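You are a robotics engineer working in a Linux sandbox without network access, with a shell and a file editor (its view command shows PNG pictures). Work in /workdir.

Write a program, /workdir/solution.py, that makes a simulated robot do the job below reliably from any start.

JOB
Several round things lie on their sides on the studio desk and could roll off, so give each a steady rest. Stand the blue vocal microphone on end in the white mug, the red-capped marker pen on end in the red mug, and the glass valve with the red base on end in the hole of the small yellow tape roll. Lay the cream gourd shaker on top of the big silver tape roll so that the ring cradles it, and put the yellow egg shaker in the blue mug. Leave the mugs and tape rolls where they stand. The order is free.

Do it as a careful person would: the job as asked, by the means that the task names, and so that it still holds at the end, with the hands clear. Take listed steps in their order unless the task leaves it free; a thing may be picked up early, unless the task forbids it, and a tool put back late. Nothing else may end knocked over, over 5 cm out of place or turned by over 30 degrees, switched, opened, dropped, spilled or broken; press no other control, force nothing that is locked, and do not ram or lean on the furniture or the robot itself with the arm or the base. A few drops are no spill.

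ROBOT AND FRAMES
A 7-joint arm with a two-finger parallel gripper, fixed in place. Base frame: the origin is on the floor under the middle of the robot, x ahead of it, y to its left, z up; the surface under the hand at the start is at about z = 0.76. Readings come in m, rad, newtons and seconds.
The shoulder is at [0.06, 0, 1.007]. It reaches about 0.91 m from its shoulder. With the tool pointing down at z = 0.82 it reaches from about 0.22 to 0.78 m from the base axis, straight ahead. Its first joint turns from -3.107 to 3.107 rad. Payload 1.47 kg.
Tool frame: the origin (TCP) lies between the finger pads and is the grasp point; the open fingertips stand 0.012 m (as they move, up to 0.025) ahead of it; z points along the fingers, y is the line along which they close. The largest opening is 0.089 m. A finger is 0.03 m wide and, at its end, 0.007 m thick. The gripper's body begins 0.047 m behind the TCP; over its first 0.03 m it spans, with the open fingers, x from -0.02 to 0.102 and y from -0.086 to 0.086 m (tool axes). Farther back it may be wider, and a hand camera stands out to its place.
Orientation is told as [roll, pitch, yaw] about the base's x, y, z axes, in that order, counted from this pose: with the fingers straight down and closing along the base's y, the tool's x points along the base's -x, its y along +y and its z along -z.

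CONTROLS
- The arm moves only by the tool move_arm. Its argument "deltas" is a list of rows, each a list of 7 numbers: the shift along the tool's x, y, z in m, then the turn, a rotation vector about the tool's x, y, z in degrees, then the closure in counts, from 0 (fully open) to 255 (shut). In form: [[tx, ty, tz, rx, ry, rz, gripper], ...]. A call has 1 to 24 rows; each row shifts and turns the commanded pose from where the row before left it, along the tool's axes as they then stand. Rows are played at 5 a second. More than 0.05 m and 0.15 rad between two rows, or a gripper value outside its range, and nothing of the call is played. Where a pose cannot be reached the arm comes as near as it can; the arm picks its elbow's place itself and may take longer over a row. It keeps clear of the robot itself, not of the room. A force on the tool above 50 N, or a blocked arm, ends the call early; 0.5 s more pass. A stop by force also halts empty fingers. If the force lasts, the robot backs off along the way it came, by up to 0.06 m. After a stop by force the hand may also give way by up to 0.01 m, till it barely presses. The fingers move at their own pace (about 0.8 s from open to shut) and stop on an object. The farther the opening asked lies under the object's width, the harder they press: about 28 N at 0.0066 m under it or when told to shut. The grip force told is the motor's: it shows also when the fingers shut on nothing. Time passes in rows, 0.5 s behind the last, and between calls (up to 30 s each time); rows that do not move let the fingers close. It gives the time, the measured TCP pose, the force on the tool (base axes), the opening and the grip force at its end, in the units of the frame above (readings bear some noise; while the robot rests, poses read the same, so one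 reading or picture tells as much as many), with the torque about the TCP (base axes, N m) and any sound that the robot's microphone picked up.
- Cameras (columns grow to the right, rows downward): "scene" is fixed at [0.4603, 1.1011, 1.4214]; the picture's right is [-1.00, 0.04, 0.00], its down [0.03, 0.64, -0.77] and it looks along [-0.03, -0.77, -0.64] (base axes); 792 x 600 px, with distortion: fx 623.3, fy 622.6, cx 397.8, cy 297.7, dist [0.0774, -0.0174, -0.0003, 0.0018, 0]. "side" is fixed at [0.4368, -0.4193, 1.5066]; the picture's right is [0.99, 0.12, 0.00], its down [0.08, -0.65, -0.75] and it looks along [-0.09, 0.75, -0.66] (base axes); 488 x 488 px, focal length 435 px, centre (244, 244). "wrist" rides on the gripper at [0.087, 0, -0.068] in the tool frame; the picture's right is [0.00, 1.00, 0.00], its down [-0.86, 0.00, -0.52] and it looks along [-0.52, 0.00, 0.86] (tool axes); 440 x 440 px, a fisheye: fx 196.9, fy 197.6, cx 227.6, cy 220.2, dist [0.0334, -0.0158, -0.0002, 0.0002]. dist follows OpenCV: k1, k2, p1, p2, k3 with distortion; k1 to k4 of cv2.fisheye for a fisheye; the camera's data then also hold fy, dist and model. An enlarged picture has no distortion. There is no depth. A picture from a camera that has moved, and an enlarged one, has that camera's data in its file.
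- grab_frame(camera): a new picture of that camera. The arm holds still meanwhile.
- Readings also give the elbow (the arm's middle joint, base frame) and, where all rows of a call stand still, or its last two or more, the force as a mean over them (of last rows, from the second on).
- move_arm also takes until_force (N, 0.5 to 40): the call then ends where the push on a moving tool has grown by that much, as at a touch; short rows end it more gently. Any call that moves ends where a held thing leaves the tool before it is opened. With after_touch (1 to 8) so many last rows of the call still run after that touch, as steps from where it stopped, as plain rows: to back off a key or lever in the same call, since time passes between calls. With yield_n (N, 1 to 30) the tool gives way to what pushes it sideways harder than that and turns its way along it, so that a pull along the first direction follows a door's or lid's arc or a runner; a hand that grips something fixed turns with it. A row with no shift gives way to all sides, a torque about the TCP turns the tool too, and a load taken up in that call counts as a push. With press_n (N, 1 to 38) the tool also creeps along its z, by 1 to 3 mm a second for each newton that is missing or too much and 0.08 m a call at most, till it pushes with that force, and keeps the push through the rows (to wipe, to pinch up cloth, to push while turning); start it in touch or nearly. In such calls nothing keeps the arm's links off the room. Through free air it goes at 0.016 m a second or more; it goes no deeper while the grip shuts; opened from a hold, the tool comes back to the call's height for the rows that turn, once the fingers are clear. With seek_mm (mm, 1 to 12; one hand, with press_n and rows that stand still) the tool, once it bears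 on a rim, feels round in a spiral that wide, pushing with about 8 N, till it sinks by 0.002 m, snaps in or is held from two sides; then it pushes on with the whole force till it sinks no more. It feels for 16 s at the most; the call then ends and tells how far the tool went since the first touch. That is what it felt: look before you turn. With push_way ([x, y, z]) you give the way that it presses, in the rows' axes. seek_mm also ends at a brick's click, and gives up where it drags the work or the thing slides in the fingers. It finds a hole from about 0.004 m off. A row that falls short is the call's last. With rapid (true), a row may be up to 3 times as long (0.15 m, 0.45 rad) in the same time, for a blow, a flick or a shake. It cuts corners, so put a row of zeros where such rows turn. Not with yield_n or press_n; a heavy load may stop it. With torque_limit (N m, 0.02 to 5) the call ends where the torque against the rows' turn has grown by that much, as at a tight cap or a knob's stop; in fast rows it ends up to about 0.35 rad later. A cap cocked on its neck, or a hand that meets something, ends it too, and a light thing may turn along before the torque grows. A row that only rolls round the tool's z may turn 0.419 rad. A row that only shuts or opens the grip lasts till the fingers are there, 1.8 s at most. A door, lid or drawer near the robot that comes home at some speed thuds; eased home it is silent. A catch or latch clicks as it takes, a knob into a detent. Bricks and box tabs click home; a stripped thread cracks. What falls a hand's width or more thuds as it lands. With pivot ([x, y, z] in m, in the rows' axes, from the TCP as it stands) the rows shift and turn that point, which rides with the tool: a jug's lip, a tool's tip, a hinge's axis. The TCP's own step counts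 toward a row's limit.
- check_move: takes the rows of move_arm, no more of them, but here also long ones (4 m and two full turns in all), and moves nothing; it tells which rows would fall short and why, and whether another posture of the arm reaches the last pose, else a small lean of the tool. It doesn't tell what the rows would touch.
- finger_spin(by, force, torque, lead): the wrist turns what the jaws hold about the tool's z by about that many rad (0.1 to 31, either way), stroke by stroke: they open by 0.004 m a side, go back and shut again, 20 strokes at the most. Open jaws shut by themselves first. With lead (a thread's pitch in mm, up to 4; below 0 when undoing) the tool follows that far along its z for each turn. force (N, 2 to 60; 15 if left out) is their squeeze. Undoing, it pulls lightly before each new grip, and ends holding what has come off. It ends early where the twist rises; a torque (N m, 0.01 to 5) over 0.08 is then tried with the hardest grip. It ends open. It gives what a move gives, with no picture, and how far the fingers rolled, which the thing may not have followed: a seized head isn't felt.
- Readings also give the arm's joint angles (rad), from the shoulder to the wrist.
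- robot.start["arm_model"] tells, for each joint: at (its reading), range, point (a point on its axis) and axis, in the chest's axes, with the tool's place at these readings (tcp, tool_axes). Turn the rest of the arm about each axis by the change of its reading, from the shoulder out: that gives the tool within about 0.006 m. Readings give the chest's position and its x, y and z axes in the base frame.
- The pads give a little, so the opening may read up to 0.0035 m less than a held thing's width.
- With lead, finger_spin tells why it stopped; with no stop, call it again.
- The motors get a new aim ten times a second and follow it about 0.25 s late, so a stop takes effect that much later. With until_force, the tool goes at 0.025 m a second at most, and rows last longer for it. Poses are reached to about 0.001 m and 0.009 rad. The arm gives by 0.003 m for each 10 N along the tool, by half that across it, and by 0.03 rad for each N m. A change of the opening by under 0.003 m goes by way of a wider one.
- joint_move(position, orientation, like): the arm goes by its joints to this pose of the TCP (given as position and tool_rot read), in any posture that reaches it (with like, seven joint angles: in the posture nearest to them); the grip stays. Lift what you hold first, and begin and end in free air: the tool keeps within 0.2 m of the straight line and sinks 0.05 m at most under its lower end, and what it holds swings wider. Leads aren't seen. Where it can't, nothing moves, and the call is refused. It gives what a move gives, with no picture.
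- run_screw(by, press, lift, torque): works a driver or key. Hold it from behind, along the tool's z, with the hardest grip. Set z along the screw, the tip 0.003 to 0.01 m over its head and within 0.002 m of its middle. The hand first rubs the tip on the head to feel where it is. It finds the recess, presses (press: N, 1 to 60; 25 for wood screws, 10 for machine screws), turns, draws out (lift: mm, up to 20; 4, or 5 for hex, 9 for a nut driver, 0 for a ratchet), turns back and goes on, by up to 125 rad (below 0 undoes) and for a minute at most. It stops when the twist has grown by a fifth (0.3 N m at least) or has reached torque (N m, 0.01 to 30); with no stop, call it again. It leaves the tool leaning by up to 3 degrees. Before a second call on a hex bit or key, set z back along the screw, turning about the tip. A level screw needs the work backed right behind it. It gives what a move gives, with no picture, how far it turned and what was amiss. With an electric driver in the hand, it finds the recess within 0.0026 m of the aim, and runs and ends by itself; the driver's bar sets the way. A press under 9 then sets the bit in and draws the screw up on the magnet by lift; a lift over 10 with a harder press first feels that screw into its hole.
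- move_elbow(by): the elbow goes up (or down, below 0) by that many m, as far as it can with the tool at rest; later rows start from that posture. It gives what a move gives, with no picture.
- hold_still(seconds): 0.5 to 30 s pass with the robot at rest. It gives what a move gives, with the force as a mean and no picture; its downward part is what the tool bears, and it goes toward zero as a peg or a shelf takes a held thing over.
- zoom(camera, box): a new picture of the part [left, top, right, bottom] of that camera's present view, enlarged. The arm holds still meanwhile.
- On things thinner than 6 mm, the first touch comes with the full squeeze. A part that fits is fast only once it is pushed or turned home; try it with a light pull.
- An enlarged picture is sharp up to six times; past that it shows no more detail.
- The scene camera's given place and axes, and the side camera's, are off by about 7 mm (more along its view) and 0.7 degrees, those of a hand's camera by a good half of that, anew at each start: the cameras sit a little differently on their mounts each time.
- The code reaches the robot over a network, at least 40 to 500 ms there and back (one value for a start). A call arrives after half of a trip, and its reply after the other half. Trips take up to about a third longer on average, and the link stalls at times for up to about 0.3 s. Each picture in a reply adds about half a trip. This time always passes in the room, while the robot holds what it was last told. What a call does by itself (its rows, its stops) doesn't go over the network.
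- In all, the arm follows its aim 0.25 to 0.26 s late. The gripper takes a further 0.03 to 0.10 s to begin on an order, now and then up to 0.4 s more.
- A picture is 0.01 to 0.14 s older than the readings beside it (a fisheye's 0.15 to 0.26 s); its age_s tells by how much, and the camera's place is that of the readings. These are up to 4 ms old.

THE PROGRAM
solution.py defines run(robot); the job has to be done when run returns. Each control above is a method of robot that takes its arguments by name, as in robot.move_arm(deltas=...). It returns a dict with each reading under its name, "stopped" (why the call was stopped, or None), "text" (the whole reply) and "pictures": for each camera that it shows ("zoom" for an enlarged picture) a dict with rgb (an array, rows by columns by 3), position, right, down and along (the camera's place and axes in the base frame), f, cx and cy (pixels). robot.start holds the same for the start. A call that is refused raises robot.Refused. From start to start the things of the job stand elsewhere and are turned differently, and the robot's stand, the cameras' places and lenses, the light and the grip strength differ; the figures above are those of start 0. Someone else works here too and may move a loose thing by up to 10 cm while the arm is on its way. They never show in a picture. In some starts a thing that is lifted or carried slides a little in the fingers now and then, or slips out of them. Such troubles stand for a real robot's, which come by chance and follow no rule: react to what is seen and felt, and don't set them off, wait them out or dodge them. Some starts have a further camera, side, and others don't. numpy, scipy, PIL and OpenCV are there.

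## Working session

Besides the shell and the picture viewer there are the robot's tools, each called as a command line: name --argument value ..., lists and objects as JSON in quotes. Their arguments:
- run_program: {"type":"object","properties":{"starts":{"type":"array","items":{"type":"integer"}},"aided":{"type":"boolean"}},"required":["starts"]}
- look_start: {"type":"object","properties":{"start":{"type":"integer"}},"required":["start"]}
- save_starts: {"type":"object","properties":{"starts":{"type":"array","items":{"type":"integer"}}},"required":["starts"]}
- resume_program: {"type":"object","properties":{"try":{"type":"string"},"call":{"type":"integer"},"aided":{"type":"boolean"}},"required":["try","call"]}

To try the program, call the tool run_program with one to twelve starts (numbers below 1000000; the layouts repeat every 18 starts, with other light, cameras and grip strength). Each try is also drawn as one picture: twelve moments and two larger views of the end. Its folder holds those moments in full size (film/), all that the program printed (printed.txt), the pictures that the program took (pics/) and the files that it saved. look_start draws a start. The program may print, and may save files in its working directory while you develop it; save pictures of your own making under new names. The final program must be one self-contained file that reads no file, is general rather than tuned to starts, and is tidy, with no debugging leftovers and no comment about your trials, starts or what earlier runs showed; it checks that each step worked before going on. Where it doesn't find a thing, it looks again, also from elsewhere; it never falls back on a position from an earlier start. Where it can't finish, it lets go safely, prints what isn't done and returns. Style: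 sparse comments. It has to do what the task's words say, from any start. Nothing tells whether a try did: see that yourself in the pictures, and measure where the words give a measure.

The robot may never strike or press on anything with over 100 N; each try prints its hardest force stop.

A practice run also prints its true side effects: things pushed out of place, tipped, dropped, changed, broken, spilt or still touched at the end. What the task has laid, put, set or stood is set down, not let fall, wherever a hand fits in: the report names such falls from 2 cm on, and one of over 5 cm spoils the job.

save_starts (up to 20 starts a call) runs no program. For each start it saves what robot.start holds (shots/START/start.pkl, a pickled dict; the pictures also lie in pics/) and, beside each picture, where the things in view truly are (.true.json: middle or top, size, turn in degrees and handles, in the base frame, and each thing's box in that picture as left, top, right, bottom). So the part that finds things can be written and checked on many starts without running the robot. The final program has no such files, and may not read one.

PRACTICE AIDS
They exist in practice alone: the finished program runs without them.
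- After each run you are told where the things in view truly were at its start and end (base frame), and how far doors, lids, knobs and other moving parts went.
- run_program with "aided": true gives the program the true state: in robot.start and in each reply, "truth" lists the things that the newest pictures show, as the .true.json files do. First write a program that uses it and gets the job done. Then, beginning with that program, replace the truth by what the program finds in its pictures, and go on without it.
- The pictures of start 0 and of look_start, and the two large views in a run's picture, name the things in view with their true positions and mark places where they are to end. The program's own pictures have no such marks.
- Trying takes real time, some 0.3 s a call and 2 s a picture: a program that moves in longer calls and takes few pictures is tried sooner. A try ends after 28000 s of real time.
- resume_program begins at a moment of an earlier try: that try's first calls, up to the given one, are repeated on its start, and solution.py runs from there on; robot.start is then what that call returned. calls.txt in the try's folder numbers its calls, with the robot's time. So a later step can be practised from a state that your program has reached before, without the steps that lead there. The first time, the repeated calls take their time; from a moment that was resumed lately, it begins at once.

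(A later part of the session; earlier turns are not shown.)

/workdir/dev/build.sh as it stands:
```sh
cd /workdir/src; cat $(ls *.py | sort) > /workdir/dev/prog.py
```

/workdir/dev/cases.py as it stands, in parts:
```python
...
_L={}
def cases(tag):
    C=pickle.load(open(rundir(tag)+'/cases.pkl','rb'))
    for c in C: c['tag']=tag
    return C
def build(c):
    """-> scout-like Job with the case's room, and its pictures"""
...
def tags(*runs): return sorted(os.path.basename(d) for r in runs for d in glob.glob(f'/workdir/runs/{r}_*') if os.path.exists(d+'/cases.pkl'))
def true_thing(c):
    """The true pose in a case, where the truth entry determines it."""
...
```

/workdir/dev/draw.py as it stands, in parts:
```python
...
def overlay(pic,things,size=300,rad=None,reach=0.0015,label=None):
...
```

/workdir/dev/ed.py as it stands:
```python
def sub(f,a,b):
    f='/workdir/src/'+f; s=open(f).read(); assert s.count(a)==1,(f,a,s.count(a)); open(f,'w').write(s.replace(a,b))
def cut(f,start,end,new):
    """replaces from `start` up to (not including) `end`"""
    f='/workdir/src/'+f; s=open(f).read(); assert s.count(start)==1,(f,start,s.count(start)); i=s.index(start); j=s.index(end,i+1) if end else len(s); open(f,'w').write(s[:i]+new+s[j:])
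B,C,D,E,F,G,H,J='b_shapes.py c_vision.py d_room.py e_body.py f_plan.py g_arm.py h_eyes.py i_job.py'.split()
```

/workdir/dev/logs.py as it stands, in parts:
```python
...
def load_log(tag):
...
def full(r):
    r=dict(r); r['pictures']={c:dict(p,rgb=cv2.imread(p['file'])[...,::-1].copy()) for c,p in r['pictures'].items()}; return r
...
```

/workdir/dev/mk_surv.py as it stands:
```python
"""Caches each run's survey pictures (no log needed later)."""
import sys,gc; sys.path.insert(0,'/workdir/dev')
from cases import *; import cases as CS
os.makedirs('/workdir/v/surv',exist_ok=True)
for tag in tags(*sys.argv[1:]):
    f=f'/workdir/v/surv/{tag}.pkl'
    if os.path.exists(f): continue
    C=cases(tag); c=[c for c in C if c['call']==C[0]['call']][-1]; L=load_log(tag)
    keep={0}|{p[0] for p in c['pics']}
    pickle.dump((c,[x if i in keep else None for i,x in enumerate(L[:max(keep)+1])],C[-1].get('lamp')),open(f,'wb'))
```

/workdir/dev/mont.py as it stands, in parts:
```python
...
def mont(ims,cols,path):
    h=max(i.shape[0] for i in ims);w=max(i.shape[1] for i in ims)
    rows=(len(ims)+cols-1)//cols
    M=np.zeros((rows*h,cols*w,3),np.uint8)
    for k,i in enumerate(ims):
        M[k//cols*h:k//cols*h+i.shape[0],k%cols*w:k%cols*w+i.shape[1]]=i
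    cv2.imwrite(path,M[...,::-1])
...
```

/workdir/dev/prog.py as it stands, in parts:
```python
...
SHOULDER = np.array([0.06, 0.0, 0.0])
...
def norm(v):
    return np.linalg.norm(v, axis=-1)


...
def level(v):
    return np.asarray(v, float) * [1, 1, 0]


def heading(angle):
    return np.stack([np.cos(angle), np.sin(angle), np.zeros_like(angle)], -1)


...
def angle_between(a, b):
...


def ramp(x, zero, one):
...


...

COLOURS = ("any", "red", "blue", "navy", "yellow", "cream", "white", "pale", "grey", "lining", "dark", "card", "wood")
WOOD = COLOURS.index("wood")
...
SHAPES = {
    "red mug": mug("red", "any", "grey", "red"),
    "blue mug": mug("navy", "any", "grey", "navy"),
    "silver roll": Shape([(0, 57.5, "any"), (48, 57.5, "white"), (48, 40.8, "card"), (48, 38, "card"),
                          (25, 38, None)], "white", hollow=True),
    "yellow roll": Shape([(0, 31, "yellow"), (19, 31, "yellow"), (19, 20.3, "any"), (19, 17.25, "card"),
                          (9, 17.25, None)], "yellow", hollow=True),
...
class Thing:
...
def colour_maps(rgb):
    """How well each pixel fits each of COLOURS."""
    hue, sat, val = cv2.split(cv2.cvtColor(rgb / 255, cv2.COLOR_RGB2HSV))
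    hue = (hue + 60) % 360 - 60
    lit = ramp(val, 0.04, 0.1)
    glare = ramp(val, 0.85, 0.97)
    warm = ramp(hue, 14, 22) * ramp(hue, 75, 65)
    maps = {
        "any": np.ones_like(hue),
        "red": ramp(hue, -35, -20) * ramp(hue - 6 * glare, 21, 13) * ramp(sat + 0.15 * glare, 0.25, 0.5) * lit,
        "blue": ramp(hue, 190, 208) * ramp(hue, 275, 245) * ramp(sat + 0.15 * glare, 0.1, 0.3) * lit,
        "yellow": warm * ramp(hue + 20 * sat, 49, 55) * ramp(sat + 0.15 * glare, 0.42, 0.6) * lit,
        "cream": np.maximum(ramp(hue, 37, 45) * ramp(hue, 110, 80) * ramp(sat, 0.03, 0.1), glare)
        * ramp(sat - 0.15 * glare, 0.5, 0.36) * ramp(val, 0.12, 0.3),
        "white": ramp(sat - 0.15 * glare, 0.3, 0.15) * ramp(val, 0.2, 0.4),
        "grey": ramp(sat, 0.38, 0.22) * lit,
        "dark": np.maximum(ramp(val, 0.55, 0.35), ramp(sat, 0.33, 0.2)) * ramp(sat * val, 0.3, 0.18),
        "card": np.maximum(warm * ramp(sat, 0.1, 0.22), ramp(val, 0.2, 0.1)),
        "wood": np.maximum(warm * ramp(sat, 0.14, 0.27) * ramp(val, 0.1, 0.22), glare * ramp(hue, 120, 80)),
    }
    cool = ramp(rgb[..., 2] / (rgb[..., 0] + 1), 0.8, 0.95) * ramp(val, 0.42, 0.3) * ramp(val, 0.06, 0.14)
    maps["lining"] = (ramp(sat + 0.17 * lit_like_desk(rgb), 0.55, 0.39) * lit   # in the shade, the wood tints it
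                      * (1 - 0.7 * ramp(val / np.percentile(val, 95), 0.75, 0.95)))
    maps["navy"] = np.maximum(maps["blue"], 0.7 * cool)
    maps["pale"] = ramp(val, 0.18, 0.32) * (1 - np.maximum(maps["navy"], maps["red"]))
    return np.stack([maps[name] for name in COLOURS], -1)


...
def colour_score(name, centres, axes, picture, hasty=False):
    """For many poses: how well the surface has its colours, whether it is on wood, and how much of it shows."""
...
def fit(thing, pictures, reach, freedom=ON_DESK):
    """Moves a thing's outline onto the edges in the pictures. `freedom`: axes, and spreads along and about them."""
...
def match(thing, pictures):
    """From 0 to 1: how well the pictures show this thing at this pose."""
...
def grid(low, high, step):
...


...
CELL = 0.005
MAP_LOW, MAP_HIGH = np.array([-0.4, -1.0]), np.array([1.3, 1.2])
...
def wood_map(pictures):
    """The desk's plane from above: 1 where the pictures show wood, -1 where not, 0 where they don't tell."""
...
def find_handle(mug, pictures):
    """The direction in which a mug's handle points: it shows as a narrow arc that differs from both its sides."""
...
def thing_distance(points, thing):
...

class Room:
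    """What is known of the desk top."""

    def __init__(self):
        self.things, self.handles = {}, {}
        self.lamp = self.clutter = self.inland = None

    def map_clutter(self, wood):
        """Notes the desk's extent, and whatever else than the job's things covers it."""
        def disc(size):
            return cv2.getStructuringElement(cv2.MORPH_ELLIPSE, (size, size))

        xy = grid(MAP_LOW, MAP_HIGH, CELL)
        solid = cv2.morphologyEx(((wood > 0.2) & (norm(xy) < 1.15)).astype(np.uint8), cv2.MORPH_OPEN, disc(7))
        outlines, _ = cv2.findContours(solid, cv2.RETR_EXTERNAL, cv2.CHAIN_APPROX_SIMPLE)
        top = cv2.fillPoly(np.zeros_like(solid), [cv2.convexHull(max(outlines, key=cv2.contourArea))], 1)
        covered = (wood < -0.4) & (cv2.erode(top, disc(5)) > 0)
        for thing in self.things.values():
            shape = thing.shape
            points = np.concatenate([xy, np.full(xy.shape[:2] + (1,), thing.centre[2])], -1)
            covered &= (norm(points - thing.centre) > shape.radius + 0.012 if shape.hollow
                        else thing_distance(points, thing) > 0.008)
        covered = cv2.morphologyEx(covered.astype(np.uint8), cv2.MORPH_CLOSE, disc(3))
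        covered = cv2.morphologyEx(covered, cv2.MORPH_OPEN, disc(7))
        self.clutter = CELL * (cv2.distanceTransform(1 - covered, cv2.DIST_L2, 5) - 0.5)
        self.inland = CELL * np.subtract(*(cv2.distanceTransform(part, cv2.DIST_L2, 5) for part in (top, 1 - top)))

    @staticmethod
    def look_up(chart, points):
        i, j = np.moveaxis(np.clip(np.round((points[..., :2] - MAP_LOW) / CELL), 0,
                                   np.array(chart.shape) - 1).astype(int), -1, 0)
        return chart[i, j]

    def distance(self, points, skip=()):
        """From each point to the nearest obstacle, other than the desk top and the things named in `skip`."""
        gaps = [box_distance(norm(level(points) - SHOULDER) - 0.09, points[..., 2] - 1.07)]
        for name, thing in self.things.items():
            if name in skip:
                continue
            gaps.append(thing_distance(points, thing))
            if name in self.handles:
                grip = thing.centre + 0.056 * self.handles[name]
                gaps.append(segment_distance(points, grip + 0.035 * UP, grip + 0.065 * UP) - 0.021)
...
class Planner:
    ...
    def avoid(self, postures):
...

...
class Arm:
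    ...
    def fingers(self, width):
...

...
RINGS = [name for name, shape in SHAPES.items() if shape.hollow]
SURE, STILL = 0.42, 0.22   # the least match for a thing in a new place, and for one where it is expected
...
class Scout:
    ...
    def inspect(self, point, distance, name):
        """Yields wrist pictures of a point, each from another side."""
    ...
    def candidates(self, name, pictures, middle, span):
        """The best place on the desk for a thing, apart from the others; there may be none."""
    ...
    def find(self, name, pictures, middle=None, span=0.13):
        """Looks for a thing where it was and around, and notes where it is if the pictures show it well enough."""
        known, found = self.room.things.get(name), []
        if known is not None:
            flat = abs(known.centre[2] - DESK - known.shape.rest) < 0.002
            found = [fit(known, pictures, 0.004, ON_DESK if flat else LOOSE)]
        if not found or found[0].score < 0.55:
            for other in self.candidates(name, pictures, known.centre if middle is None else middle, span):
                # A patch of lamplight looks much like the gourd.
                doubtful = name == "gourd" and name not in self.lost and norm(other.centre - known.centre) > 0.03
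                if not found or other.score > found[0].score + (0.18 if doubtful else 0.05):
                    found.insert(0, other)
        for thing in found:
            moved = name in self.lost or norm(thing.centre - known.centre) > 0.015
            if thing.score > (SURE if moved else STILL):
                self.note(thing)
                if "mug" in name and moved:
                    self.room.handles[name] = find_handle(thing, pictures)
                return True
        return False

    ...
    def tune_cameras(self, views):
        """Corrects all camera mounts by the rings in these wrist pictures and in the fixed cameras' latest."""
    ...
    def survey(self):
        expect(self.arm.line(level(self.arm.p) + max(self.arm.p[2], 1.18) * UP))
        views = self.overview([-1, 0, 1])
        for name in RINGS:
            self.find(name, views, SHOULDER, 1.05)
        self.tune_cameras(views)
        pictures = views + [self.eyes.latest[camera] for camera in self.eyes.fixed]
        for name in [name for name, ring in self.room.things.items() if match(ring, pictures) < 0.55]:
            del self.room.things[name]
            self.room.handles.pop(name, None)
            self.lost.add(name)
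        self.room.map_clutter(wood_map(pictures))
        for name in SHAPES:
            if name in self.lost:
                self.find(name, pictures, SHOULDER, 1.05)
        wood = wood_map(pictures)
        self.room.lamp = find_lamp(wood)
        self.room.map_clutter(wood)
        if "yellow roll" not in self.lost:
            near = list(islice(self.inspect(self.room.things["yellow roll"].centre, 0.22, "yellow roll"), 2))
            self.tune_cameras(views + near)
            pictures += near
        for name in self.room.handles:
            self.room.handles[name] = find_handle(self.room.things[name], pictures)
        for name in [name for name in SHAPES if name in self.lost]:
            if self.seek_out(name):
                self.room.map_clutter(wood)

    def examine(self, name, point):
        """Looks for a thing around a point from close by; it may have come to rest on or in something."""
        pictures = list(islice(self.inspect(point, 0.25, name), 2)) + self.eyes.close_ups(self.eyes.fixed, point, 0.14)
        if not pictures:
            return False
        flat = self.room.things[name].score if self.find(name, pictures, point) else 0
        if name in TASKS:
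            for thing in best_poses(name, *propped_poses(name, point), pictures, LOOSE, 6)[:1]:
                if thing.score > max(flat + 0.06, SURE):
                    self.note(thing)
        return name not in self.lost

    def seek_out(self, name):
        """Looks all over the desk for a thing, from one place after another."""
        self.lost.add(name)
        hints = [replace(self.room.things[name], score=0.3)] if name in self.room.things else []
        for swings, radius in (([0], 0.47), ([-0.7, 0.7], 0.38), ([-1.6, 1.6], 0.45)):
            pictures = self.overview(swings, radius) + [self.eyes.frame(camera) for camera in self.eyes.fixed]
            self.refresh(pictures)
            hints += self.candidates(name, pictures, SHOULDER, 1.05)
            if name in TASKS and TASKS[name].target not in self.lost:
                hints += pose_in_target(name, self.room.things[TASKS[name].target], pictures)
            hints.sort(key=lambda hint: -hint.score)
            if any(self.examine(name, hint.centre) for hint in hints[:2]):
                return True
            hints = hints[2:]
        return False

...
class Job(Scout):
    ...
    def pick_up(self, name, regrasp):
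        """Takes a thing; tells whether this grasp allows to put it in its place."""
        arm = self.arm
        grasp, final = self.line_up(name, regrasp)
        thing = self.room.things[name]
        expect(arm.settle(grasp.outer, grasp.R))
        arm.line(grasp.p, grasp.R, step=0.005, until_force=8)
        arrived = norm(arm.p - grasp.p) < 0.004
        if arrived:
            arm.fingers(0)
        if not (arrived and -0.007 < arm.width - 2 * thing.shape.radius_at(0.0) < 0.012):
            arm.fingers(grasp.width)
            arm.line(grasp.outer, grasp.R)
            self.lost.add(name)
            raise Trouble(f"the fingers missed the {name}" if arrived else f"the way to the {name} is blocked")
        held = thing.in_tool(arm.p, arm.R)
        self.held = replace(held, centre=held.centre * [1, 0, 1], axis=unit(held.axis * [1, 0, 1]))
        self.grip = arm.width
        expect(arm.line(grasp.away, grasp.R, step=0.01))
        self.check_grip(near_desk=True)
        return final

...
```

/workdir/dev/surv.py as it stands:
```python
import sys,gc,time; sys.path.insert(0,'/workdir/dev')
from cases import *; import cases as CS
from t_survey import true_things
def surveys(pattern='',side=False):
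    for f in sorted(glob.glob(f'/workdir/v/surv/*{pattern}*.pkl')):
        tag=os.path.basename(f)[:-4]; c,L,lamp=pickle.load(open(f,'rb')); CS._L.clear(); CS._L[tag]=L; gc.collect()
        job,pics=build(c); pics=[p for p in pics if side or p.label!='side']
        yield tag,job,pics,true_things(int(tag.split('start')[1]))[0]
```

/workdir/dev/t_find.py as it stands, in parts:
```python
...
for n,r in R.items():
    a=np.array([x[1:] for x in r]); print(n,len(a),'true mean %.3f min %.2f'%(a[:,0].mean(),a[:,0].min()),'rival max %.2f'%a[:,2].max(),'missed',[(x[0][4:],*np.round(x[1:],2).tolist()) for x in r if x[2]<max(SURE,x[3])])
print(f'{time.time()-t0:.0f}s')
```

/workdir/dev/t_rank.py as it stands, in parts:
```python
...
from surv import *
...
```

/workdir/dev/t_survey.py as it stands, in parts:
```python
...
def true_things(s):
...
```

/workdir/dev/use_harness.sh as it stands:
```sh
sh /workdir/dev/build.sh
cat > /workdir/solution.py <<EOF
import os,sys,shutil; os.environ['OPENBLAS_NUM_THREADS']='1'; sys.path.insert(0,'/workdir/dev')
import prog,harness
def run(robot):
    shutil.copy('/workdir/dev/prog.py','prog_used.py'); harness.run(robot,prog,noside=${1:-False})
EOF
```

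run_program --starts '[203,167,185]' --aided true

```text
start 203: the program ran to its end; ended at 540 s after 361 calls; force stops 0; side effects: none; picture: runs/031_start203/film.png
truly, at the start (base frame, m): gourd shaker middle [0.648, -0.502, 0.795], turned -107.0 degrees; duct tape middle [0.463, -0.317, 0.784], turned 39.0 degrees; egg shaker middle [0.358, 0.125, 0.781], turned -111.0 degrees; mug middle [0.818, -0.022, 0.807], turned 0.0 degrees; marker pen middle [0.58, 0.043, 0.769], turned 144.0 degrees; mug middle [0.373, -0.146, 0.807], turned 24.0 degrees; vocal microphone middle [0.719, -0.159, 0.784], turned 121.0 degrees; mug middle [0.78, -0.38, 0.807], turned -90.0 degrees; amplifier valve middle [0.501, -0.105, 0.775], turned 161.0 degrees; insulating tape middle [0.6, -0.302, 0.769], turned 180.0 degrees; right gooseneck lamp switch middle [0.415, -0.579, 0.789], turned to 38.0 degrees (shut 0.0, open 38.0)
truly, at the end (base frame, m): gourd shaker middle [0.458, -0.315, 0.841], turned 144.0 degrees; duct tape middle [0.463, -0.317, 0.784], turned 39.0 degrees; egg shaker middle [0.8, -0.026, 0.788], turned -94.0 degrees; mug middle [0.816, -0.025, 0.807], turned 1.0 degrees; marker pen middle [0.355, -0.154, 0.834], turned -129.0 degrees; mug middle [0.373, -0.146, 0.807], turned 24.0 degrees; vocal microphone middle [0.776, -0.36, 0.872], turned 18.0 degrees; mug middle [0.78, -0.38, 0.807], turned -90.0 degrees; amplifier valve middle [0.603, -0.301, 0.807], turned -6.0 degrees; insulating tape middle [0.601, -0.302, 0.769], turned 180.0 degrees
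truly, parts that move: right gooseneck lamp switch turns from 0 (shut) to 38 (open) degrees: 38 at the start, 38 to 38 on the way, 38 at the end; transport remote save button slides from 0 (shut) to 4 (open) mm: -0 at the start, -0 to -0 on the way, -0 at the end; transport remote record button slides from 0 (shut) to 4 (open) mm: -0 at the start, -0 to -0 on the way, -0 at the end; transport remote tempo knob turns from 0 (shut) to 270 (open) degrees: 180 at the start, 180 to 180 on the way, 180 at the end; transport remote play button slides from 0 (shut) to 4 (open) mm: -0 at the start, -0 to -0 on the way, -0 at the end; transport remote stop button slides from 0 (shut) to 4 (open) mm: -0 at the start, -0 to -0 on the way, -0 at the end; keyboard c six key turns from 0 (shut) to 2 (open) degrees: -0 at the start, -0 to -0 on the way, -0 at the end; keyboard b five key turns from 0 (shut) to 2 (open) degrees: -0 at the start, -0 to -0 on the way, -0 at the end
Trouble: the way to the gourd is blocked
Trouble: the way to the gourd is blocked
REFUSED joint_move it found no way there; nothing moved
Trouble: the way to the gourd is blocked
All five things are at rest.
wall 475s cpu 111s calls 361 rss 254MB

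start 167: the program ran to its end; ended at 331 s after 204 calls; force stops 0; side effects: none; picture: runs/031_start167/film.png
truly, at the start (base frame, m): gourd shaker middle [0.648, -0.502, 0.795], turned -107.0 degrees; duct tape middle [0.463, -0.317, 0.784], turned 39.0 degrees; egg shaker middle [0.358, 0.125, 0.781], turned -111.0 degrees; mug middle [0.818, -0.022, 0.807], turned 0.0 degrees; marker pen middle [0.58, 0.043, 0.769], turned 144.0 degrees; mug middle [0.373, -0.146, 0.807], turned 24.0 degrees; vocal microphone middle [0.719, -0.159, 0.784], turned 121.0 degrees; mug middle [0.78, -0.38, 0.807], turned -90.0 degrees; amplifier valve middle [0.501, -0.105, 0.775], turned 161.0 degrees; insulating tape middle [0.6, -0.302, 0.769], turned 180.0 degrees
truly, at the end (base frame, m): gourd shaker middle [0.464, -0.319, 0.843], turned 168.0 degrees; duct tape middle [0.463, -0.317, 0.784], turned 39.0 degrees; egg shaker middle [0.796, -0.019, 0.788], turned -112.0 degrees; mug middle [0.818, -0.022, 0.807], turned 0.0 degrees; marker pen middle [0.356, -0.154, 0.834], turned -117.0 degrees; mug middle [0.373, -0.146, 0.807], turned 24.0 degrees; vocal microphone middle [0.78, -0.285, 0.872], turned 14.0 degrees; mug middle [0.78, -0.306, 0.807], turned -90.0 degrees; amplifier valve middle [0.601, -0.302, 0.807], turned -6.0 degrees; insulating tape middle [0.6, -0.302, 0.769], turned 180.0 degrees
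truly, parts that move: right gooseneck lamp switch turns from 0 (shut) to 38 (open) degrees: 38 at the start, 38 to 38 on the way, 38 at the end; transport remote save button slides from 0 (shut) to 4 (open) mm: -0 at the start, -0 to -0 on the way, -0 at the end; transport remote record button slides from 0 (shut) to 4 (open) mm: -0 at the start, -0 to -0 on the way, -0 at the end; transport remote tempo knob turns from 0 (shut) to 270 (open) degrees: 180 at the start, 180 to 180 on the way, 180 at the end; desk writing board slides from 0 (shut) to 320 (open) mm: 0 at the start, 0 to 0 on the way, 0 at the end; transport remote play button slides from 0 (shut) to 4 (open) mm: -0 at the start, -0 to -0 on the way, -0 at the end; keyboard c six key turns from 0 (shut) to 2 (open) degrees: -0 at the start, -0 to -0 on the way, -0 at the end; keyboard b five key turns from 0 (shut) to 2 (open) degrees: -0 at the start, -0 to -0 on the way, -0 at the end
REFUSED joint_move it found no way there; nothing moved
All five things are at rest.
wall 286s cpu 57s calls 204 rss 231MB

start 185: the program ran to its end; ended at 477 s after 287 calls; force stops 0; side effects: none; picture: runs/031_start185/film.png
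truly, at the start (base frame, m): gourd shaker middle [0.648, -0.502, 0.795], turned -107.0 degrees; duct tape middle [0.463, -0.317, 0.784], turned 39.0 degrees; egg shaker middle [0.358, 0.125, 0.781], turned -111.0 degrees; mug middle [0.818, -0.022, 0.807], turned 0.0 degrees; marker pen middle [0.58, 0.043, 0.769], turned 144.0 degrees; mug middle [0.373, -0.146, 0.807], turned 24.0 degrees; vocal microphone middle [0.719, -0.159, 0.784], turned 121.0 degrees; mug middle [0.78, -0.38, 0.807], turned -90.0 degrees; amplifier valve middle [0.501, -0.105, 0.775], turned 161.0 degrees; insulating tape middle [0.6, -0.302, 0.769], turned 180.0 degrees
truly, at the end (base frame, m): gourd shaker middle [0.464, -0.316, 0.842], turned 180.0 degrees; duct tape middle [0.463, -0.317, 0.784], turned 39.0 degrees; egg shaker middle [0.798, -0.032, 0.79], turned -95.0 degrees; mug middle [0.818, -0.022, 0.807], turned 0.0 degrees; marker pen middle [0.355, -0.153, 0.834], turned -117.0 degrees; mug middle [0.373, -0.146, 0.807], turned 24.0 degrees; vocal microphone middle [0.776, -0.358, 0.872], turned 29.0 degrees; mug middle [0.78, -0.38, 0.807], turned -90.0 degrees; amplifier valve middle [0.6, -0.302, 0.807], turned -30.0 degrees; insulating tape middle [0.6, -0.302, 0.769], turned 180.0 degrees
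truly, parts that move: right gooseneck lamp switch turns from 0 (shut) to 38 (open) degrees: 38 at the start, 38 to 38 on the way, 38 at the end; transport remote save button slides from 0 (shut) to 4 (open) mm: -0 at the start, -0 to -0 on the way, -0 at the end; transport remote record button slides from 0 (shut) to 4 (open) mm: -0 at the start, -0 to -0 on the way, -0 at the end; transport remote tempo knob turns from 0 (shut) to 270 (open) degrees: 180 at the start, 180 to 180 on the way, 180 at the end; transport remote play button slides from 0 (shut) to 4 (open) mm: -0 at the start, -0 to -0 on the way, -0 at the end; keyboard c six key turns from 0 (shut) to 2 (open) degrees: -0 at the start, -0 to -0 on the way, -0 at the end; keyboard b five key turns from 0 (shut) to 2 (open) degrees: -0 at the start, -0 to -0 on the way, -0 at the end; keyboard a five key turns from 0 (shut) to 2 (open) degrees: -0 at the start, -0 to -0 on the way, -0 at the end
Trouble: the held thing left the tool; the commanded pose is now the measured one
Trouble: the held thing left the tool; the commanded pose is now the measured one
REFUSED joint_move it found no way there; nothing moved
REFUSED joint_move it found no way there; nothing moved
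Trouble: the valve slid out to the fingertips
All five things are at rest.
wall 400s cpu 80s calls 287 rss 236MB
```

```bash
cd /workdir; grep -v "at_rest egg" runs/031_start203/dbg.txt | grep -A1 "gourd\|survey" | grep -v "^--" | cut -c1-175 | head -60; grep "choose gourd\|survey" runs/031_start167/dbg.txt runs/031_start185/dbg.txt | cut -c1-220
cat > /tmp/f.py <<'E'
import sys; sys.path.insert(0,'/workdir/dev')
from cases import *
L=load_log('031_start203')
for i,(n,a,r) in enumerate(L):
    if n=='move_arm' and a.get('until_force')==8: print(i,len(a['deltas']),np.round(np.sum(a['deltas'],0)[:3],4),np.round(np.array(r['position'])-L[i-1][2]['position'],4),r['position'],r['force'],r.get('torque'),np.round(r['joint angles'],2),str(r['stopped'])[:60])
E
python /tmp/f.py
```

```text
 10   12.3s cpu  13 find gourd n5 True 0.59 at [644.0, -508.0] err[-4.0, -6.0, 0.0] yaw 72/-107 elev -0/tilt0 z[0.76, 0.83]
 10   12.3s cpu  13 find egg n5 True 0.85 at [359.0, 126.0] err[1.0, 1.0, 0.0] yaw 160/159 elev -0/tilt0 z[0.76, 0.803]
 56   88.1s cpu  25 survey {'scene': [1.0, -0.6, 3.9, -0.5, 3.6, 1.4], 'wrist': [-0.3, -1.2, 0.5, 2.3, -0.5, 0.1], 'side': [-1.0, -0.9, -2.1, 2.6, -3.9, -0.5]} lamp [410.0, -6
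    red mug 0.63; silver roll 0.71; blue mug 0.57; white mug 0.68; microphone 0.75; gourd 0.59; egg 0.85; pen 0.80; valve 0.59 handles [(24, 24.0), (0, 0.0), (-92, -90.0)]
 58   96.4s cpu  27 choose egg final cost0.2 tilt0 pitch-0 s-4 w68 [0.4, -0.3, 0.0, 2.7, 0.0, 0.8, 0.7]
 87  139.5s cpu  36 choose gourd final cost1.0 tilt34 pitch30 s2 w89 [-0.6, 0.8, -0.1, 1.3, -0.6, 0.7, -1.3]
 90  140.7s cpu  36 find gourd n2 True 0.47 at [646.0, -510.0] err[-2.0, -8.0, 0.0] yaw 74/-107 elev -0/tilt0 z[0.76, 0.83]
 95  150.6s cpu  36 pick_up TROUBLE the way to the gourd is blocked
 99  155.9s cpu  36 recovered
112  168.0s cpu  39 find gourd n4 True 0.48 at [645.0, -511.0] err[-5.0, -7.0, 0.0] yaw 72/-107 elev -0/tilt0 z[0.76, 0.83]
112  168.0s cpu  41 examine gourd [646.0, -510.0, 795.0] True 0.48 err[-5.0, -7.0, 0.0] yaw 72/-107 elev -0/tilt0 z[0.76, 0.83]
112  168.0s cpu  41 sought ('gourd',) True
114  179.1s cpu  46 choose gourd final cost1.0 tilt34 pitch30 s2 w89 [-0.6, 0.8, -0.1, 1.3, -0.6, 0.7, -1.4]
117  180.2s cpu  47 find gourd n2 True 0.47 at [648.0, -511.0] err[-2.0, -7.0, 0.0] yaw 75/-107 elev -0/tilt0 z[0.76, 0.83]
121  188.6s cpu  47 pick_up TROUBLE the way to the gourd is blocked
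125  193.8s cpu  47 recovered
265  404.4s cpu  80 find gourd n4 True 0.50 at [647.0, -512.0] err[-5.0, -6.0, 0.0] yaw 73/-106 elev -0/tilt0 z[0.76, 0.83]
265  404.4s cpu  82 examine gourd [648.0, -512.0, 795.0] True 0.50 err[-5.0, -6.0, 0.0] yaw 73/-106 elev -0/tilt0 z[0.76, 0.83]
265  404.4s cpu  82 sought ('gourd',) True
267  416.1s cpu  87 choose gourd final cost1.4 tilt34 pitch30 s2 w89 [-0.6, 0.8, -0.1, 1.3, -0.6, 0.7, -1.4]
270  417.2s cpu  88 find gourd n2 True 0.44 at [650.0, -513.0] err[-2.0, -7.0, 0.0] yaw 75/-106 elev -0/tilt0 z[0.76, 0.83]
274  425.4s cpu  88 pick_up TROUBLE the way to the gourd is blocked
278  430.8s cpu  88 recovered
291  443.2s cpu  91 find gourd n4 True 0.50 at [648.0, -514.0] err[-5.0, -6.0, 0.0] yaw 73/-106 elev -0/tilt0 z[0.76, 0.83]
291  443.2s cpu  93 examine gourd [649.0, -513.0, 795.0] True 0.58 err[0.0, 2.0, 9.0] yaw -106/-106 elev 0/tilt0 z[0.76, 0.83]
291  443.2s cpu  93 sought ('gourd',) True
293  455.4s cpu  99 choose gourd LAY cost1.9 tilt38 pitch-30 s-2 w89 [-0.5, 0.8, -0.1, 1.5, -0.7, 0.5, -1.2]
296  456.5s cpu 100 find gourd n2 True 0.44 at [654.0, -506.0] err[1.0, 2.0, 8.0] yaw -106/-106 elev -1/tilt0 z[0.76, 0.83]
300  465.6s cpu 100 picked gourd w76.3 [-0.7, -0.0, 1.9]
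303  470.6s cpu 100 carry layings cost0.0 tilt39 to go [-0.0, 0.0, 0.0] w76.3 [0.0, 0.8, -0.0, 1.3, -0.3, 1.7, 0.3]
307  471.8s cpu 101 gauge gourd 0.33 [0.37, 0.0, 0.14] moved [-0.6, -0.5, -2.8] 12.3deg err[5.0, 4.0, 10.0] yaw 167/173 elev 11/tilt0 z[0.801, 0.872] w76.3
308  476.4s cpu 101 carry layings cost0.0 tilt30 to go [-0.0, -1.0, -0.0] w76.3 [0.0, 0.6, -0.0, 1.6, -0.3, 1.4, 0.4]
315  484.5s cpu 102 find gourd n2 True 0.38 at [564.0, -76.0] err[-1.0, 0.0, 0.0] yaw 175/176 elev 0/tilt0 z[0.76, 0.83]
317  490.4s cpu 104 choose gourd final cost0.0 tilt0 pitch0 s1 w89 [-0.1, 0.2, -0.0, 2.0, 0.0, 0.9, -0.1]
320  491.6s cpu 104 find gourd n2 True 0.56 at [564.0, -79.0] err[-1.0, -3.0, 0.0] yaw 176/176 elev 0/tilt0 z[0.76, 0.83]
326  502.1s cpu 105 picked gourd w70.2 [0.7, 0.0, 2.9]
330  508.3s cpu 105 carry placings cost0.4 tilt0 to go [0.0, -0.0, 1.0] w70.2 [-0.7, 0.2, -0.0, 2.0, 0.0, 0.9, -0.0]
334  509.6s cpu 105 gauge gourd 0.50 [0.52, 0.38, 0.5] moved [1.0, 0.1, -3.6] 0.7deg err[0.0, -0.0, 4.0] yaw 144/144 elev -1/tilt0 z[0.839, 0.91] w70.2
334  509.6s cpu 106 find silver roll n3 True 0.46 at [461.0, -318.0] err[-2.0, -1.0, 0.0]
347  524.4s cpu 108 at_rest gourd n3 True True 0.47 off[-6.0, 3.0, 82.0] err[-3.0, -0.0, 1.0] yaw 145/144 elev 2/tilt3 z[0.803, 0.88]
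358  533.2s cpu 111 at_rest valve n4 True True 0.51 off[3.0, 1.0, 49.0] err[-1.0, -2.0, 2.0] yaw 152/-96 elev 89/tilt90 z[0.76, 0.855]
runs/031_start167/dbg.txt: 16   36.0s cpu  15 survey {'scene': [2.8, 0.1, -7.0, -1.7, -1.4, 3.3], 'wrist': [1.3, -0.6, 4.6, -0.5, 3.1, 2.1], 'side': [2.6, 1.7, -0.2, -4.3, 4.5, 0.4]} lamp [415.0, -595.0] 
runs/031_start167/dbg.txt: 48   92.8s cpu  25 choose gourd final cost1.4 tilt21 pitch20 s16 w89 [-0.6, 1.0, -0.0, 1.0, -0.3, 1.0, -1.7]
runs/031_start185/dbg.txt: 16   35.7s cpu  16 survey {'scene': [-0.1, 0.2, 2.6, -5.3, -3.8, -1.7], 'wrist': [-2.0, 0.5, -1.8, 0.6, 0.9, 1.5], 'side': [-0.9, 0.5, -1.0, -3.8, -0.2, -2.8]} lamp [415.0, -595.0] 
runs/031_start185/dbg.txt: 49   91.2s cpu  26 choose gourd final cost2.8 tilt21 pitch20 s2 w89 [-0.6, 1.0, -0.0, 0.9, -0.3, 1.0, 1.4]
runs/031_start185/dbg.txt: 78  138.4s cpu  35 choose gourd final cost0.1 tilt20 pitch20 s2 w89 [-0.6, 1.0, -0.0, 0.9, -0.4, 1.3, -1.5]
63 14 [ 0.0004 -0.0002  0.0692] [-0.0002  0.0003 -0.069 ] [0.3619, 0.1244, 0.7971] [0.3, 0.6, 0.7] [0.01, 0.0, 0.02] [ 0.39 -0.13  0.    2.75  0.01  0.52  0.75] None
93 15 [0.     0.0007 0.0704] [ 0.0086 -0.0378 -0.0535] [0.6477, -0.507, 0.8012] [0.1, 1.1, 5.4] [0.2, -0.04, 0.03] [-0.61  1.03 -0.05  1.11 -0.6   0.64 -1.42] None
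119 15 [ 0.0003 -0.      0.0709] [ 0.0089 -0.0377 -0.0546] [0.6499, -0.5086, 0.8008] [-0.7, 1.4, 5.8] [0.23, -0.05, 0.05] [-0.61  1.05 -0.04  1.08 -0.59  0.66 -1.44] None
132 14 [-0.0001 -0.0002  0.0696] [ 0.0364 -0.0256 -0.0525] [0.5345, 0.075, 0.7918] [-0.2, 0.3, 0.3] [-0.01, -0.04, 0.0] [ 0.1   0.26  0.19  2.38 -1.56  0.58  2.31] None
163 15 [0.0004 0.0002 0.0703] [ 0.0025  0.0023 -0.0713] [0.7394, -0.1476, 0.7881] [-0.1, 0.6, -0.1] [0.0, 0.04, 0.0] [-0.2   0.98 -0.05  1.08  0.09  1.05  2.34] None
210 15 [-0.     -0.0004  0.0703] [-0.0144 -0.0438 -0.0542] [0.5077, -0.0849, 0.7902] [-0.2, -0.6, -0.1] [0.01, 0.0, 0.0] [ 0.09  0.45 -0.01  2.05 -0.72  1.09  2.47] None
272 14 [0.0002 0.0001 0.0697] [ 0.0085 -0.0376 -0.0528] [0.6511, -0.5112, 0.8015] [-0.7, 1.0, 4.6] [0.21, -0.04, 0.06] [-0.62  1.06 -0.04  1.07 -0.6   0.65 -1.45] None
298 15 [-0.0006  0.      0.0701] [ 0.0144 -0.0416 -0.0549] [0.6546, -0.5044, 0.8041] [-0.9, -1.3, 0.2] [0.01, -0.01, 0.02] [-0.59  0.99 -0.11  1.23 -0.68  0.46 -1.25] None
324 15 [ 0.0002 -0.0008  0.0703] [ 0.0008  0.0004 -0.0716] [0.5636, -0.0785, 0.7975] [-0.5, -0.1, 0.1] [0.03, 0.0, -0.01] [-0.16  0.38  0.01  2.08 -0.    0.69 -0.08] None
```

```bash
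cd /workdir; export OPENBLAS_NUM_THREADS=1; grep "yellow" runs/031_start203/dbg.txt | cut -c1-150 | head -24; cat > /tmp/e.py <<'E'
import sys; sys.path.insert(0,'/workdir/dev')
from cases import *
from t_survey import true_things
ims=[]; T=true_things(203)[0]
C=[c for c in cases('031_start203') if c['name']=='yellow roll']
for c in C[1:6]:
    job,pics=build(c); t=fit(T['yellow roll'],pics,0.004); print(c['call'],round(t.score,2),np.round(t.centre-T['yellow roll'].centre,4))
    for p in pics:
        col,od,seen=colour_score(t.name,t.centre[None],t.axis[None],p)
        ims.append(overlay(p,[t],200,label=f'{c["call"]}{p.label[:2]} m{match(t,[p]):.2f} c{col[0]:.2f} s{seen[0]:.1f}'))
mont(ims,6,'/workdir/v/a.png')
E
python /tmp/e.py
```

```text
 10   12.3s cpu   3 find yellow roll n3 False None
 10   12.3s cpu   9 find yellow roll n5 False None
 23   42.6s cpu  20 find yellow roll n4 False None
 23   42.6s cpu  20 examine yellow roll [598.0, -304.0, 760.0] False False
 39   63.4s cpu  22 find yellow roll n4 False None
 39   63.4s cpu  22 examine yellow roll [598.0, -304.0, 760.0] False False
 56   88.1s cpu  25 find yellow roll n4 False None
 56   88.1s cpu  25 examine yellow roll [598.0, -304.0, 760.0] False False
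 56   88.1s cpu  25 sought ('yellow roll',) False
203  323.1s cpu  66 find yellow roll n4 True 0.62 at [598.0, -304.0] err[-2.0, -2.0, 1.0]
203  323.1s cpu  66 examine yellow roll [598.0, -304.0, 760.0] True 0.62 err[-2.0, -2.0, 1.0]
203  323.1s cpu  66 sought ('yellow roll',) True
208  331.3s cpu  69 find yellow roll n2 True 0.24 at [599.0, -304.0] err[-1.0, -2.0, 1.0]
219  348.5s cpu  70 find yellow roll n3 True 0.46 at [598.0, -304.0] err[-2.0, -2.0, 1.0]
227  363.2s cpu  71 find yellow roll n2 True 0.31 at [599.0, -299.0] err[-2.0, 3.0, 1.0]
243  380.6s cpu  74 find yellow roll n3 True 0.40 at [599.0, -304.0] err[-2.0, -2.0, 1.0]
10 0.37 [-0.0017 -0.0017  0.    ]
23 0.43 [-0.0016 -0.0019  0.    ]
39 0.43 [-0.0016 -0.0019  0.    ]
56 0.44 [-0.0016 -0.0019  0.    ]
203 0.62 [-0.0016 -0.0018  0.    ]
```

View /workdir/v/a.png

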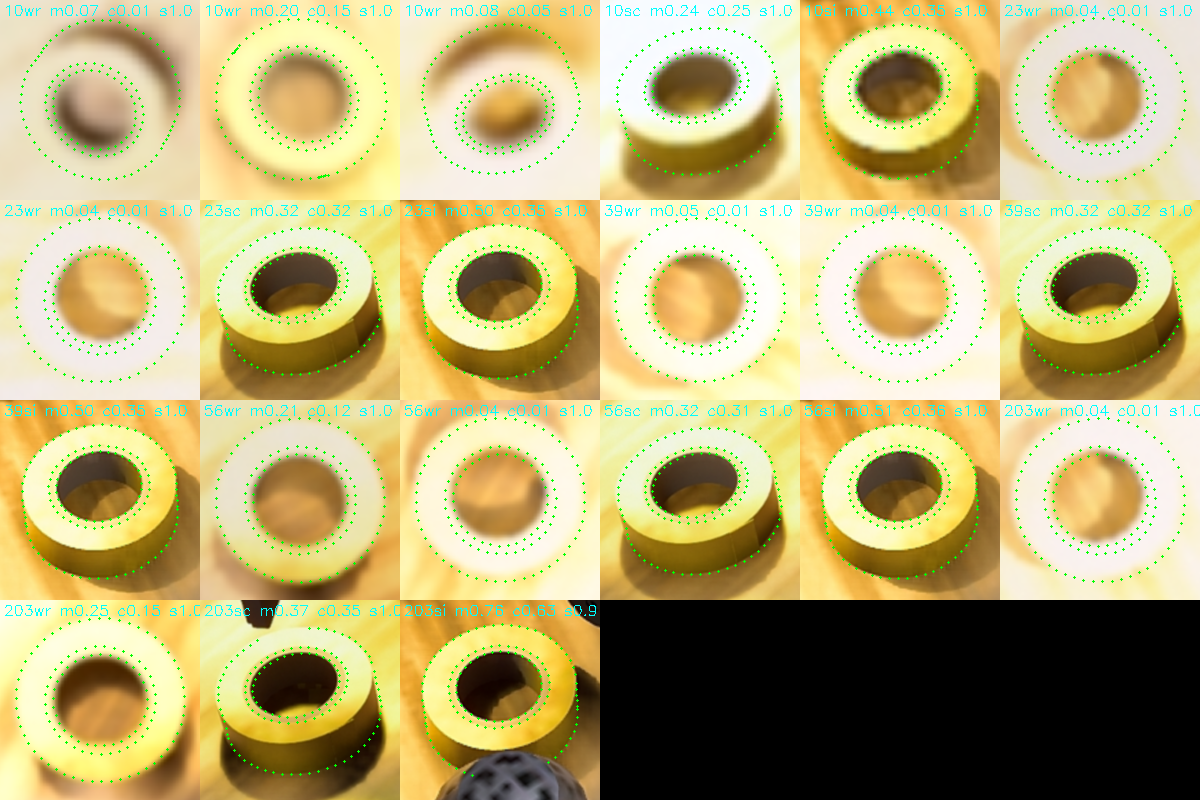

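```bash
cd /workdir; export OPENBLAS_NUM_THREADS=1; python dev/mk_surv.py 029 031; sed -i "s/'rival max %.2f'%a\[:,2\].max(),/'low',np.round(np.sort(a[:,1])[:6],2),'rivals',np.round(np.sort(a[:,2])[-4:],2),/" dev/t_find.py
python dev/t_find.py 'yellow roll,silver roll,egg,pen,valve' > /tmp/base.txt &
sleep 8; python - <<'E'
import sys; sys.path.insert(0,'/workdir/dev')
from ed import *
sub(B,'''COLOURS = ("any", "red", "blue", "navy", "yellow", "cream", "white", "pale", "grey", "lining", "dark", "card", "wood")''','''COLOURS = ("any", "red", "blue", "navy", "yellow", "bleached", "cream", "white", "pale", "grey", "lining", "dark",
           "card", "wood")''')
sub(B,'(19, 31, "yellow")','(19, 31, "bleached")')
sub(C,'''    maps["navy"] =''','''    maps["bleached"] = np.maximum(maps["yellow"], 0.8 * ramp(rgb[..., :2].min(-1), 200, 225))   # yellow, or lamplit
    maps["navy"] =''')
E
sh dev/build.sh; python dev/t_find.py 'yellow roll'; python /tmp/e.py; python dev/t_rank.py 'yellow roll'; wait; cat /tmp/base.txt
```

```text
yellow roll 72 true mean 0.667 min 0.38 low [0.38 0.4  0.48 0.49 0.51 0.52] rivals [0.22 0.22 0.24 0.26] missed [('start73', 0.39, 0.4, 0.04), ('start203', 0.38, 0.38, 0.06)]
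144s
10 0.52 [-0.0016 -0.0018 -0.    ]
23 0.64 [-0.0016 -0.002   0.    ]
39 0.64 [-0.0016 -0.002   0.    ]
56 0.65 [-0.0015 -0.0019  0.    ]
203 0.67 [-0.0016 -0.0018  0.    ]
yellow roll first 72 [(0, 203), (0, 185), (0, 167), (0, 163), (0, 162), (0, 161), (0, 160), (0, 159), (0, 158), (0, 157)]
126s
yellow roll 72 true mean 0.709 min 0.22 low [0.22 0.34 0.43 0.45 0.47 0.48] rivals [0.23 0.24 0.26 0.28] missed [('start73', 0.34, 0.34, 0.09), ('start203', 0.22, 0.22, 0.12)]
silver roll 72 true mean 0.678 min 0.49 low [0.49 0.53 0.57 0.57 0.58 0.58] rivals [0.21 0.23 0.23 0.23] missed []
egg 72 true mean 0.882 min 0.72 low [0.75 0.77 0.77 0.77 0.82 0.83] rivals [0. 0. 0. 0.] missed []
pen 72 true mean 0.753 min 0.61 low [0.61 0.63 0.63 0.66 0.67 0.67] rivals [0.28 0.4  0.4  0.55] missed []
valve 72 true mean 0.633 min 0.44 low [0.46 0.48 0.5  0.52 0.53 0.53] rivals [0.41 0.41 0.41 0.45] missed []
341s
```

```bash
cd /workdir; export OPENBLAS_NUM_THREADS=1; cat > /tmp/g.py <<'E'
import sys; sys.path.insert(0,'/workdir/dev')
from surv import *
names=['pen','valve','microphone']; R=[]; seen=set()
for tag,job,pics,T in surveys():
    if tag[4:] in seen: continue
    seen.add(tag[4:])
    job.room.things={n:(fit(t,pics,0.006) if n in names else t) for n,t in T.items()}; job.lost=set()
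    job.room.map_clutter(wood_map(pics))
    for n in names:
        th=job.room.things.pop(n); L=[]; ss=prog.search
        def sr(*a): L[:]=ss(*a); return L
        prog.search=sr; job.candidates(n,pics,SHOULDER,1.05); prog.search=ss; job.room.things[n]=th
        bad=[t for t in L if norm(t.centre-th.centre)>0.04]
        if bad and bad[0].score>0.33:
            p=max(pics,key=lambda p:match(bad[0],[p]))
            R.append((bad[0].score,overlay(p,[bad[0]],200,label=f'{tag[9:]} {n[:3]} {bad[0].score:.2f} true {th.score:.2f}')))
R.sort(key=lambda x:-x[0]); mont([x[1] for x in R[:12]],6,'/workdir/v/a.png')
E
python /tmp/g.py &
cat > dev/t_prec.py <<'E'
"""Position error of later finds against the truth, as recorded and with the present source."""
import sys,gc; sys.path.insert(0,'/workdir/dev')
from cases import *; import cases as CS
names=sys.argv[1].split(','); A=[]
for tag in tags(*sys.argv[2:]):
    CS._L.clear(); gc.collect()
    for c in cases(tag):
        if c['call']<=16 or not c['res'] or c['kind']!='find' or c['name'] not in names or not c['truth']: continue
        j,pics=build(c); n=c['name']; was=Thing(*c['thing']); tr=true_thing(c)
        ok=j.find(n,pics); t=j.room.things[n]; A.append((was.score,t.score,1000*norm(level(was.centre-tr.centre)),1000*norm(level(t.centre-tr.centre)),1000*norm(t.centre-was.centre)))
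A=np.array(A); print(len(A),A.mean(0),A.min(0),A.max(0))
E
python dev/t_prec.py 'yellow roll' 023 026 027 028 029 031; wait
```

```text
84 [0.5816437  0.58883806 1.12448168 1.14960892 0.09696349] [0.23731954 0.22323061 0.07248466 0.09893503 0.00242087] [0.89928095 0.83801172 3.48191238 4.5504711  1.4158347 ]
```

View /workdir/v/a.png

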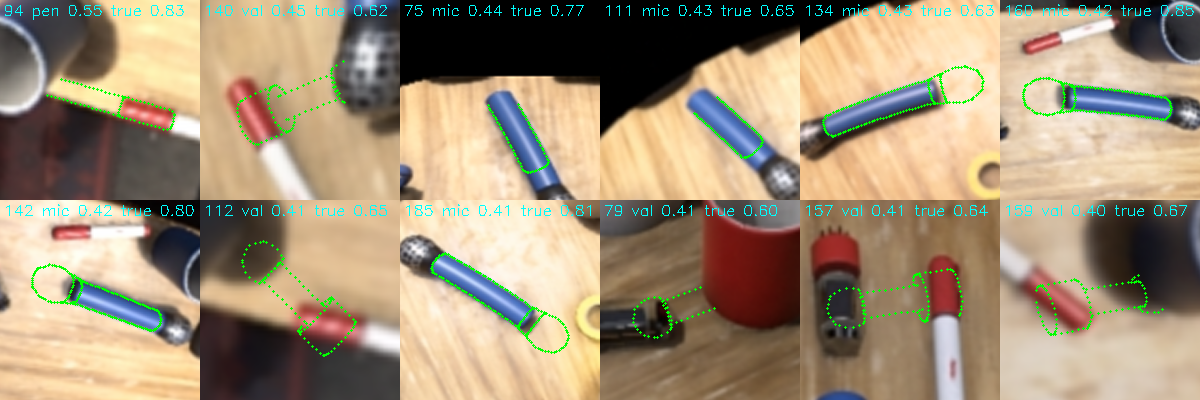

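```bash
cd /workdir; export OPENBLAS_NUM_THREADS=1; python - <<'E'
import sys; sys.path.insert(0,'/workdir/dev')
from ed import *
cut(D,'class Room:','    @staticmethod','''def disc(size):
    return cv2.getStructuringElement(cv2.MORPH_ELLIPSE, (size, size))


class Room:
    """What is known of the desk top."""

    def __init__(self):
        self.things, self.handles = {}, {}
        self.lamp = self.covered = self.clutter = self.inland = None

    def map_clutter(self, wood):
        """Notes the desk's extent, and whatever else than the job's things covers it."""
        near = norm(grid(MAP_LOW, MAP_HIGH, CELL)) < 1.15
        solid = cv2.morphologyEx(((wood > 0.2) & near).astype(np.uint8), cv2.MORPH_OPEN, disc(7))
        outlines, _ = cv2.findContours(solid, cv2.RETR_EXTERNAL, cv2.CHAIN_APPROX_SIMPLE)
        top = cv2.fillPoly(np.zeros_like(solid), [cv2.convexHull(max(outlines, key=cv2.contourArea))], 1)
        self.inland = CELL * np.subtract(*(cv2.distanceTransform(part, cv2.DIST_L2, 5) for part in (top, 1 - top)))
        self.covered = (wood < -0.4) & (cv2.erode(top, disc(5)) > 0)
        self.tell_from_clutter(self.things.values())

    def tell_from_clutter(self, things):
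        xy = grid(MAP_LOW, MAP_HIGH, CELL)
        for thing in things:
            shape = thing.shape
            points = np.concatenate([xy, np.full(xy.shape[:2] + (1,), thing.centre[2])], -1)
            self.covered &= (norm(points - thing.centre) > shape.radius + 0.012 if shape.hollow
                             else thing_distance(points, thing) > 0.008)
        covered = cv2.morphologyEx(self.covered.astype(np.uint8), cv2.MORPH_CLOSE, disc(3))
        covered = cv2.morphologyEx(covered, cv2.MORPH_OPEN, disc(7))
        self.clutter = CELL * (cv2.distanceTransform(1 - covered, cv2.DIST_L2, 5) - 0.5)

''')
cut(J,'''        if "yellow roll" not in self.lost:
            near =''','    def examine','''        for name in self.room.handles:
            self.room.handles[name] = find_handle(self.room.things[name], pictures)
        for name in [name for name in SHAPES if name in self.lost]:
            self.seek_out(name)
        if "yellow roll" not in self.lost:
            near = islice(self.inspect(self.room.things["yellow roll"].centre, 0.22, "yellow roll"), 2)
            self.tune_cameras(views + list(near))

''')
sub(J,'''for hint in hints[:2]):
                return True''','''for hint in hints[:2]):
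                self.room.tell_from_clutter([self.room.things[name]])
                return True''')
sub(J,'''            if thing.score > (SURE if moved else STILL):''','''            distinct = name in RINGS and name != "white mug"   # nothing else looks like these
            if thing.score > (SURE - 0.06 * distinct if moved else STILL):''')
sub(J,'''        arrived = norm(arm.p - grasp.p) < 0.004
        if arrived:
            arm.fingers(0)
''','''        arrived = norm(arm.p - grasp.p) < (0.008 if name == "gourd" else 0.004)
        if arrived:
            arm.fingers(0)
        else:
            self.planner.avoid([arm.q])
''')
E
sh dev/build.sh; awk 'length>120' dev/prog.py
cat > /tmp/h.py <<'E'
import sys; sys.path.insert(0,'/workdir/dev')
from surv import *
E=[]
for tag,job,pics,TT in surveys():
    T=true_things(int(tag[9:]))[1]
    job.room.things={n:(fit(t,pics,0.006) if 'mug' in n else t) for n,t in TT.items()}
    for m in ('red mug','blue mug','white mug'):
        E.append((round(np.degrees(angle_between(find_handle(job.room.things[m],pics),heading(np.radians(T[m][2]))))),tag,m))
print(len(E),sorted(E)[-8:])
E
python /tmp/h.py
```

```text
273 [(7, '029_start161', 'white mug'), (8, '029_start154', 'blue mug'), (15, '024_start112', 'white mug'), (15, '025_start112', 'white mug'), (18, '031_start167', 'white mug'), (65, '027_start135', 'blue mug'), (65, '028_start135', 'blue mug'), (103, '023_start108', 'white mug')]
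```

```bash
cd /workdir; export OPENBLAS_NUM_THREADS=1; python - <<'E'
import sys; sys.path.insert(0,'/workdir/dev')
from ed import *
cut(J,'''        for name in self.room.handles:
            self.room.handles[name] = find''','    def examine','''        for name in [name for name in SHAPES if name in self.lost]:
            self.seek_out(name)
        if "yellow roll" not in self.lost:
            near = list(islice(self.inspect(self.room.things["yellow roll"].centre, 0.22, "yellow roll"), 2))
            self.tune_cameras(views + near)
            pictures += near
        for name in self.room.handles:
            if match(self.room.things[name], pictures) > SURE:
                self.room.handles[name] = find_handle(self.room.things[name], pictures)

''')
E
sh dev/build.sh; sed -n '/def survey/,/def examine/p' src/i_job.py; sh dev/use_harness.sh True
```

```text
    def survey(self):
        expect(self.arm.line(level(self.arm.p) + max(self.arm.p[2], 1.18) * UP))
        views = self.overview([-1, 0, 1])
        for name in RINGS:
            self.find(name, views, SHOULDER, 1.05)
        self.tune_cameras(views)
        pictures = views + [self.eyes.latest[camera] for camera in self.eyes.fixed]
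        for name in [name for name, ring in self.room.things.items() if match(ring, pictures) < 0.55]:
            del self.room.things[name]
            self.room.handles.pop(name, None)
            self.lost.add(name)
        self.room.map_clutter(wood_map(pictures))
        for name in SHAPES:
            if name in self.lost:
                self.find(name, pictures, SHOULDER, 1.05)
        wood = wood_map(pictures)
        self.room.lamp = find_lamp(wood)
        self.room.map_clutter(wood)
        for name in [name for name in SHAPES if name in self.lost]:
            self.seek_out(name)
        if "yellow roll" not in self.lost:
            near = list(islice(self.inspect(self.room.things["yellow roll"].centre, 0.22, "yellow roll"), 2))
            self.tune_cameras(views + near)
            pictures += near
        for name in self.room.handles:
            if match(self.room.things[name], pictures) > SURE:
                self.room.handles[name] = find_handle(self.room.things[name], pictures)

    def examine(self, name, point):
```

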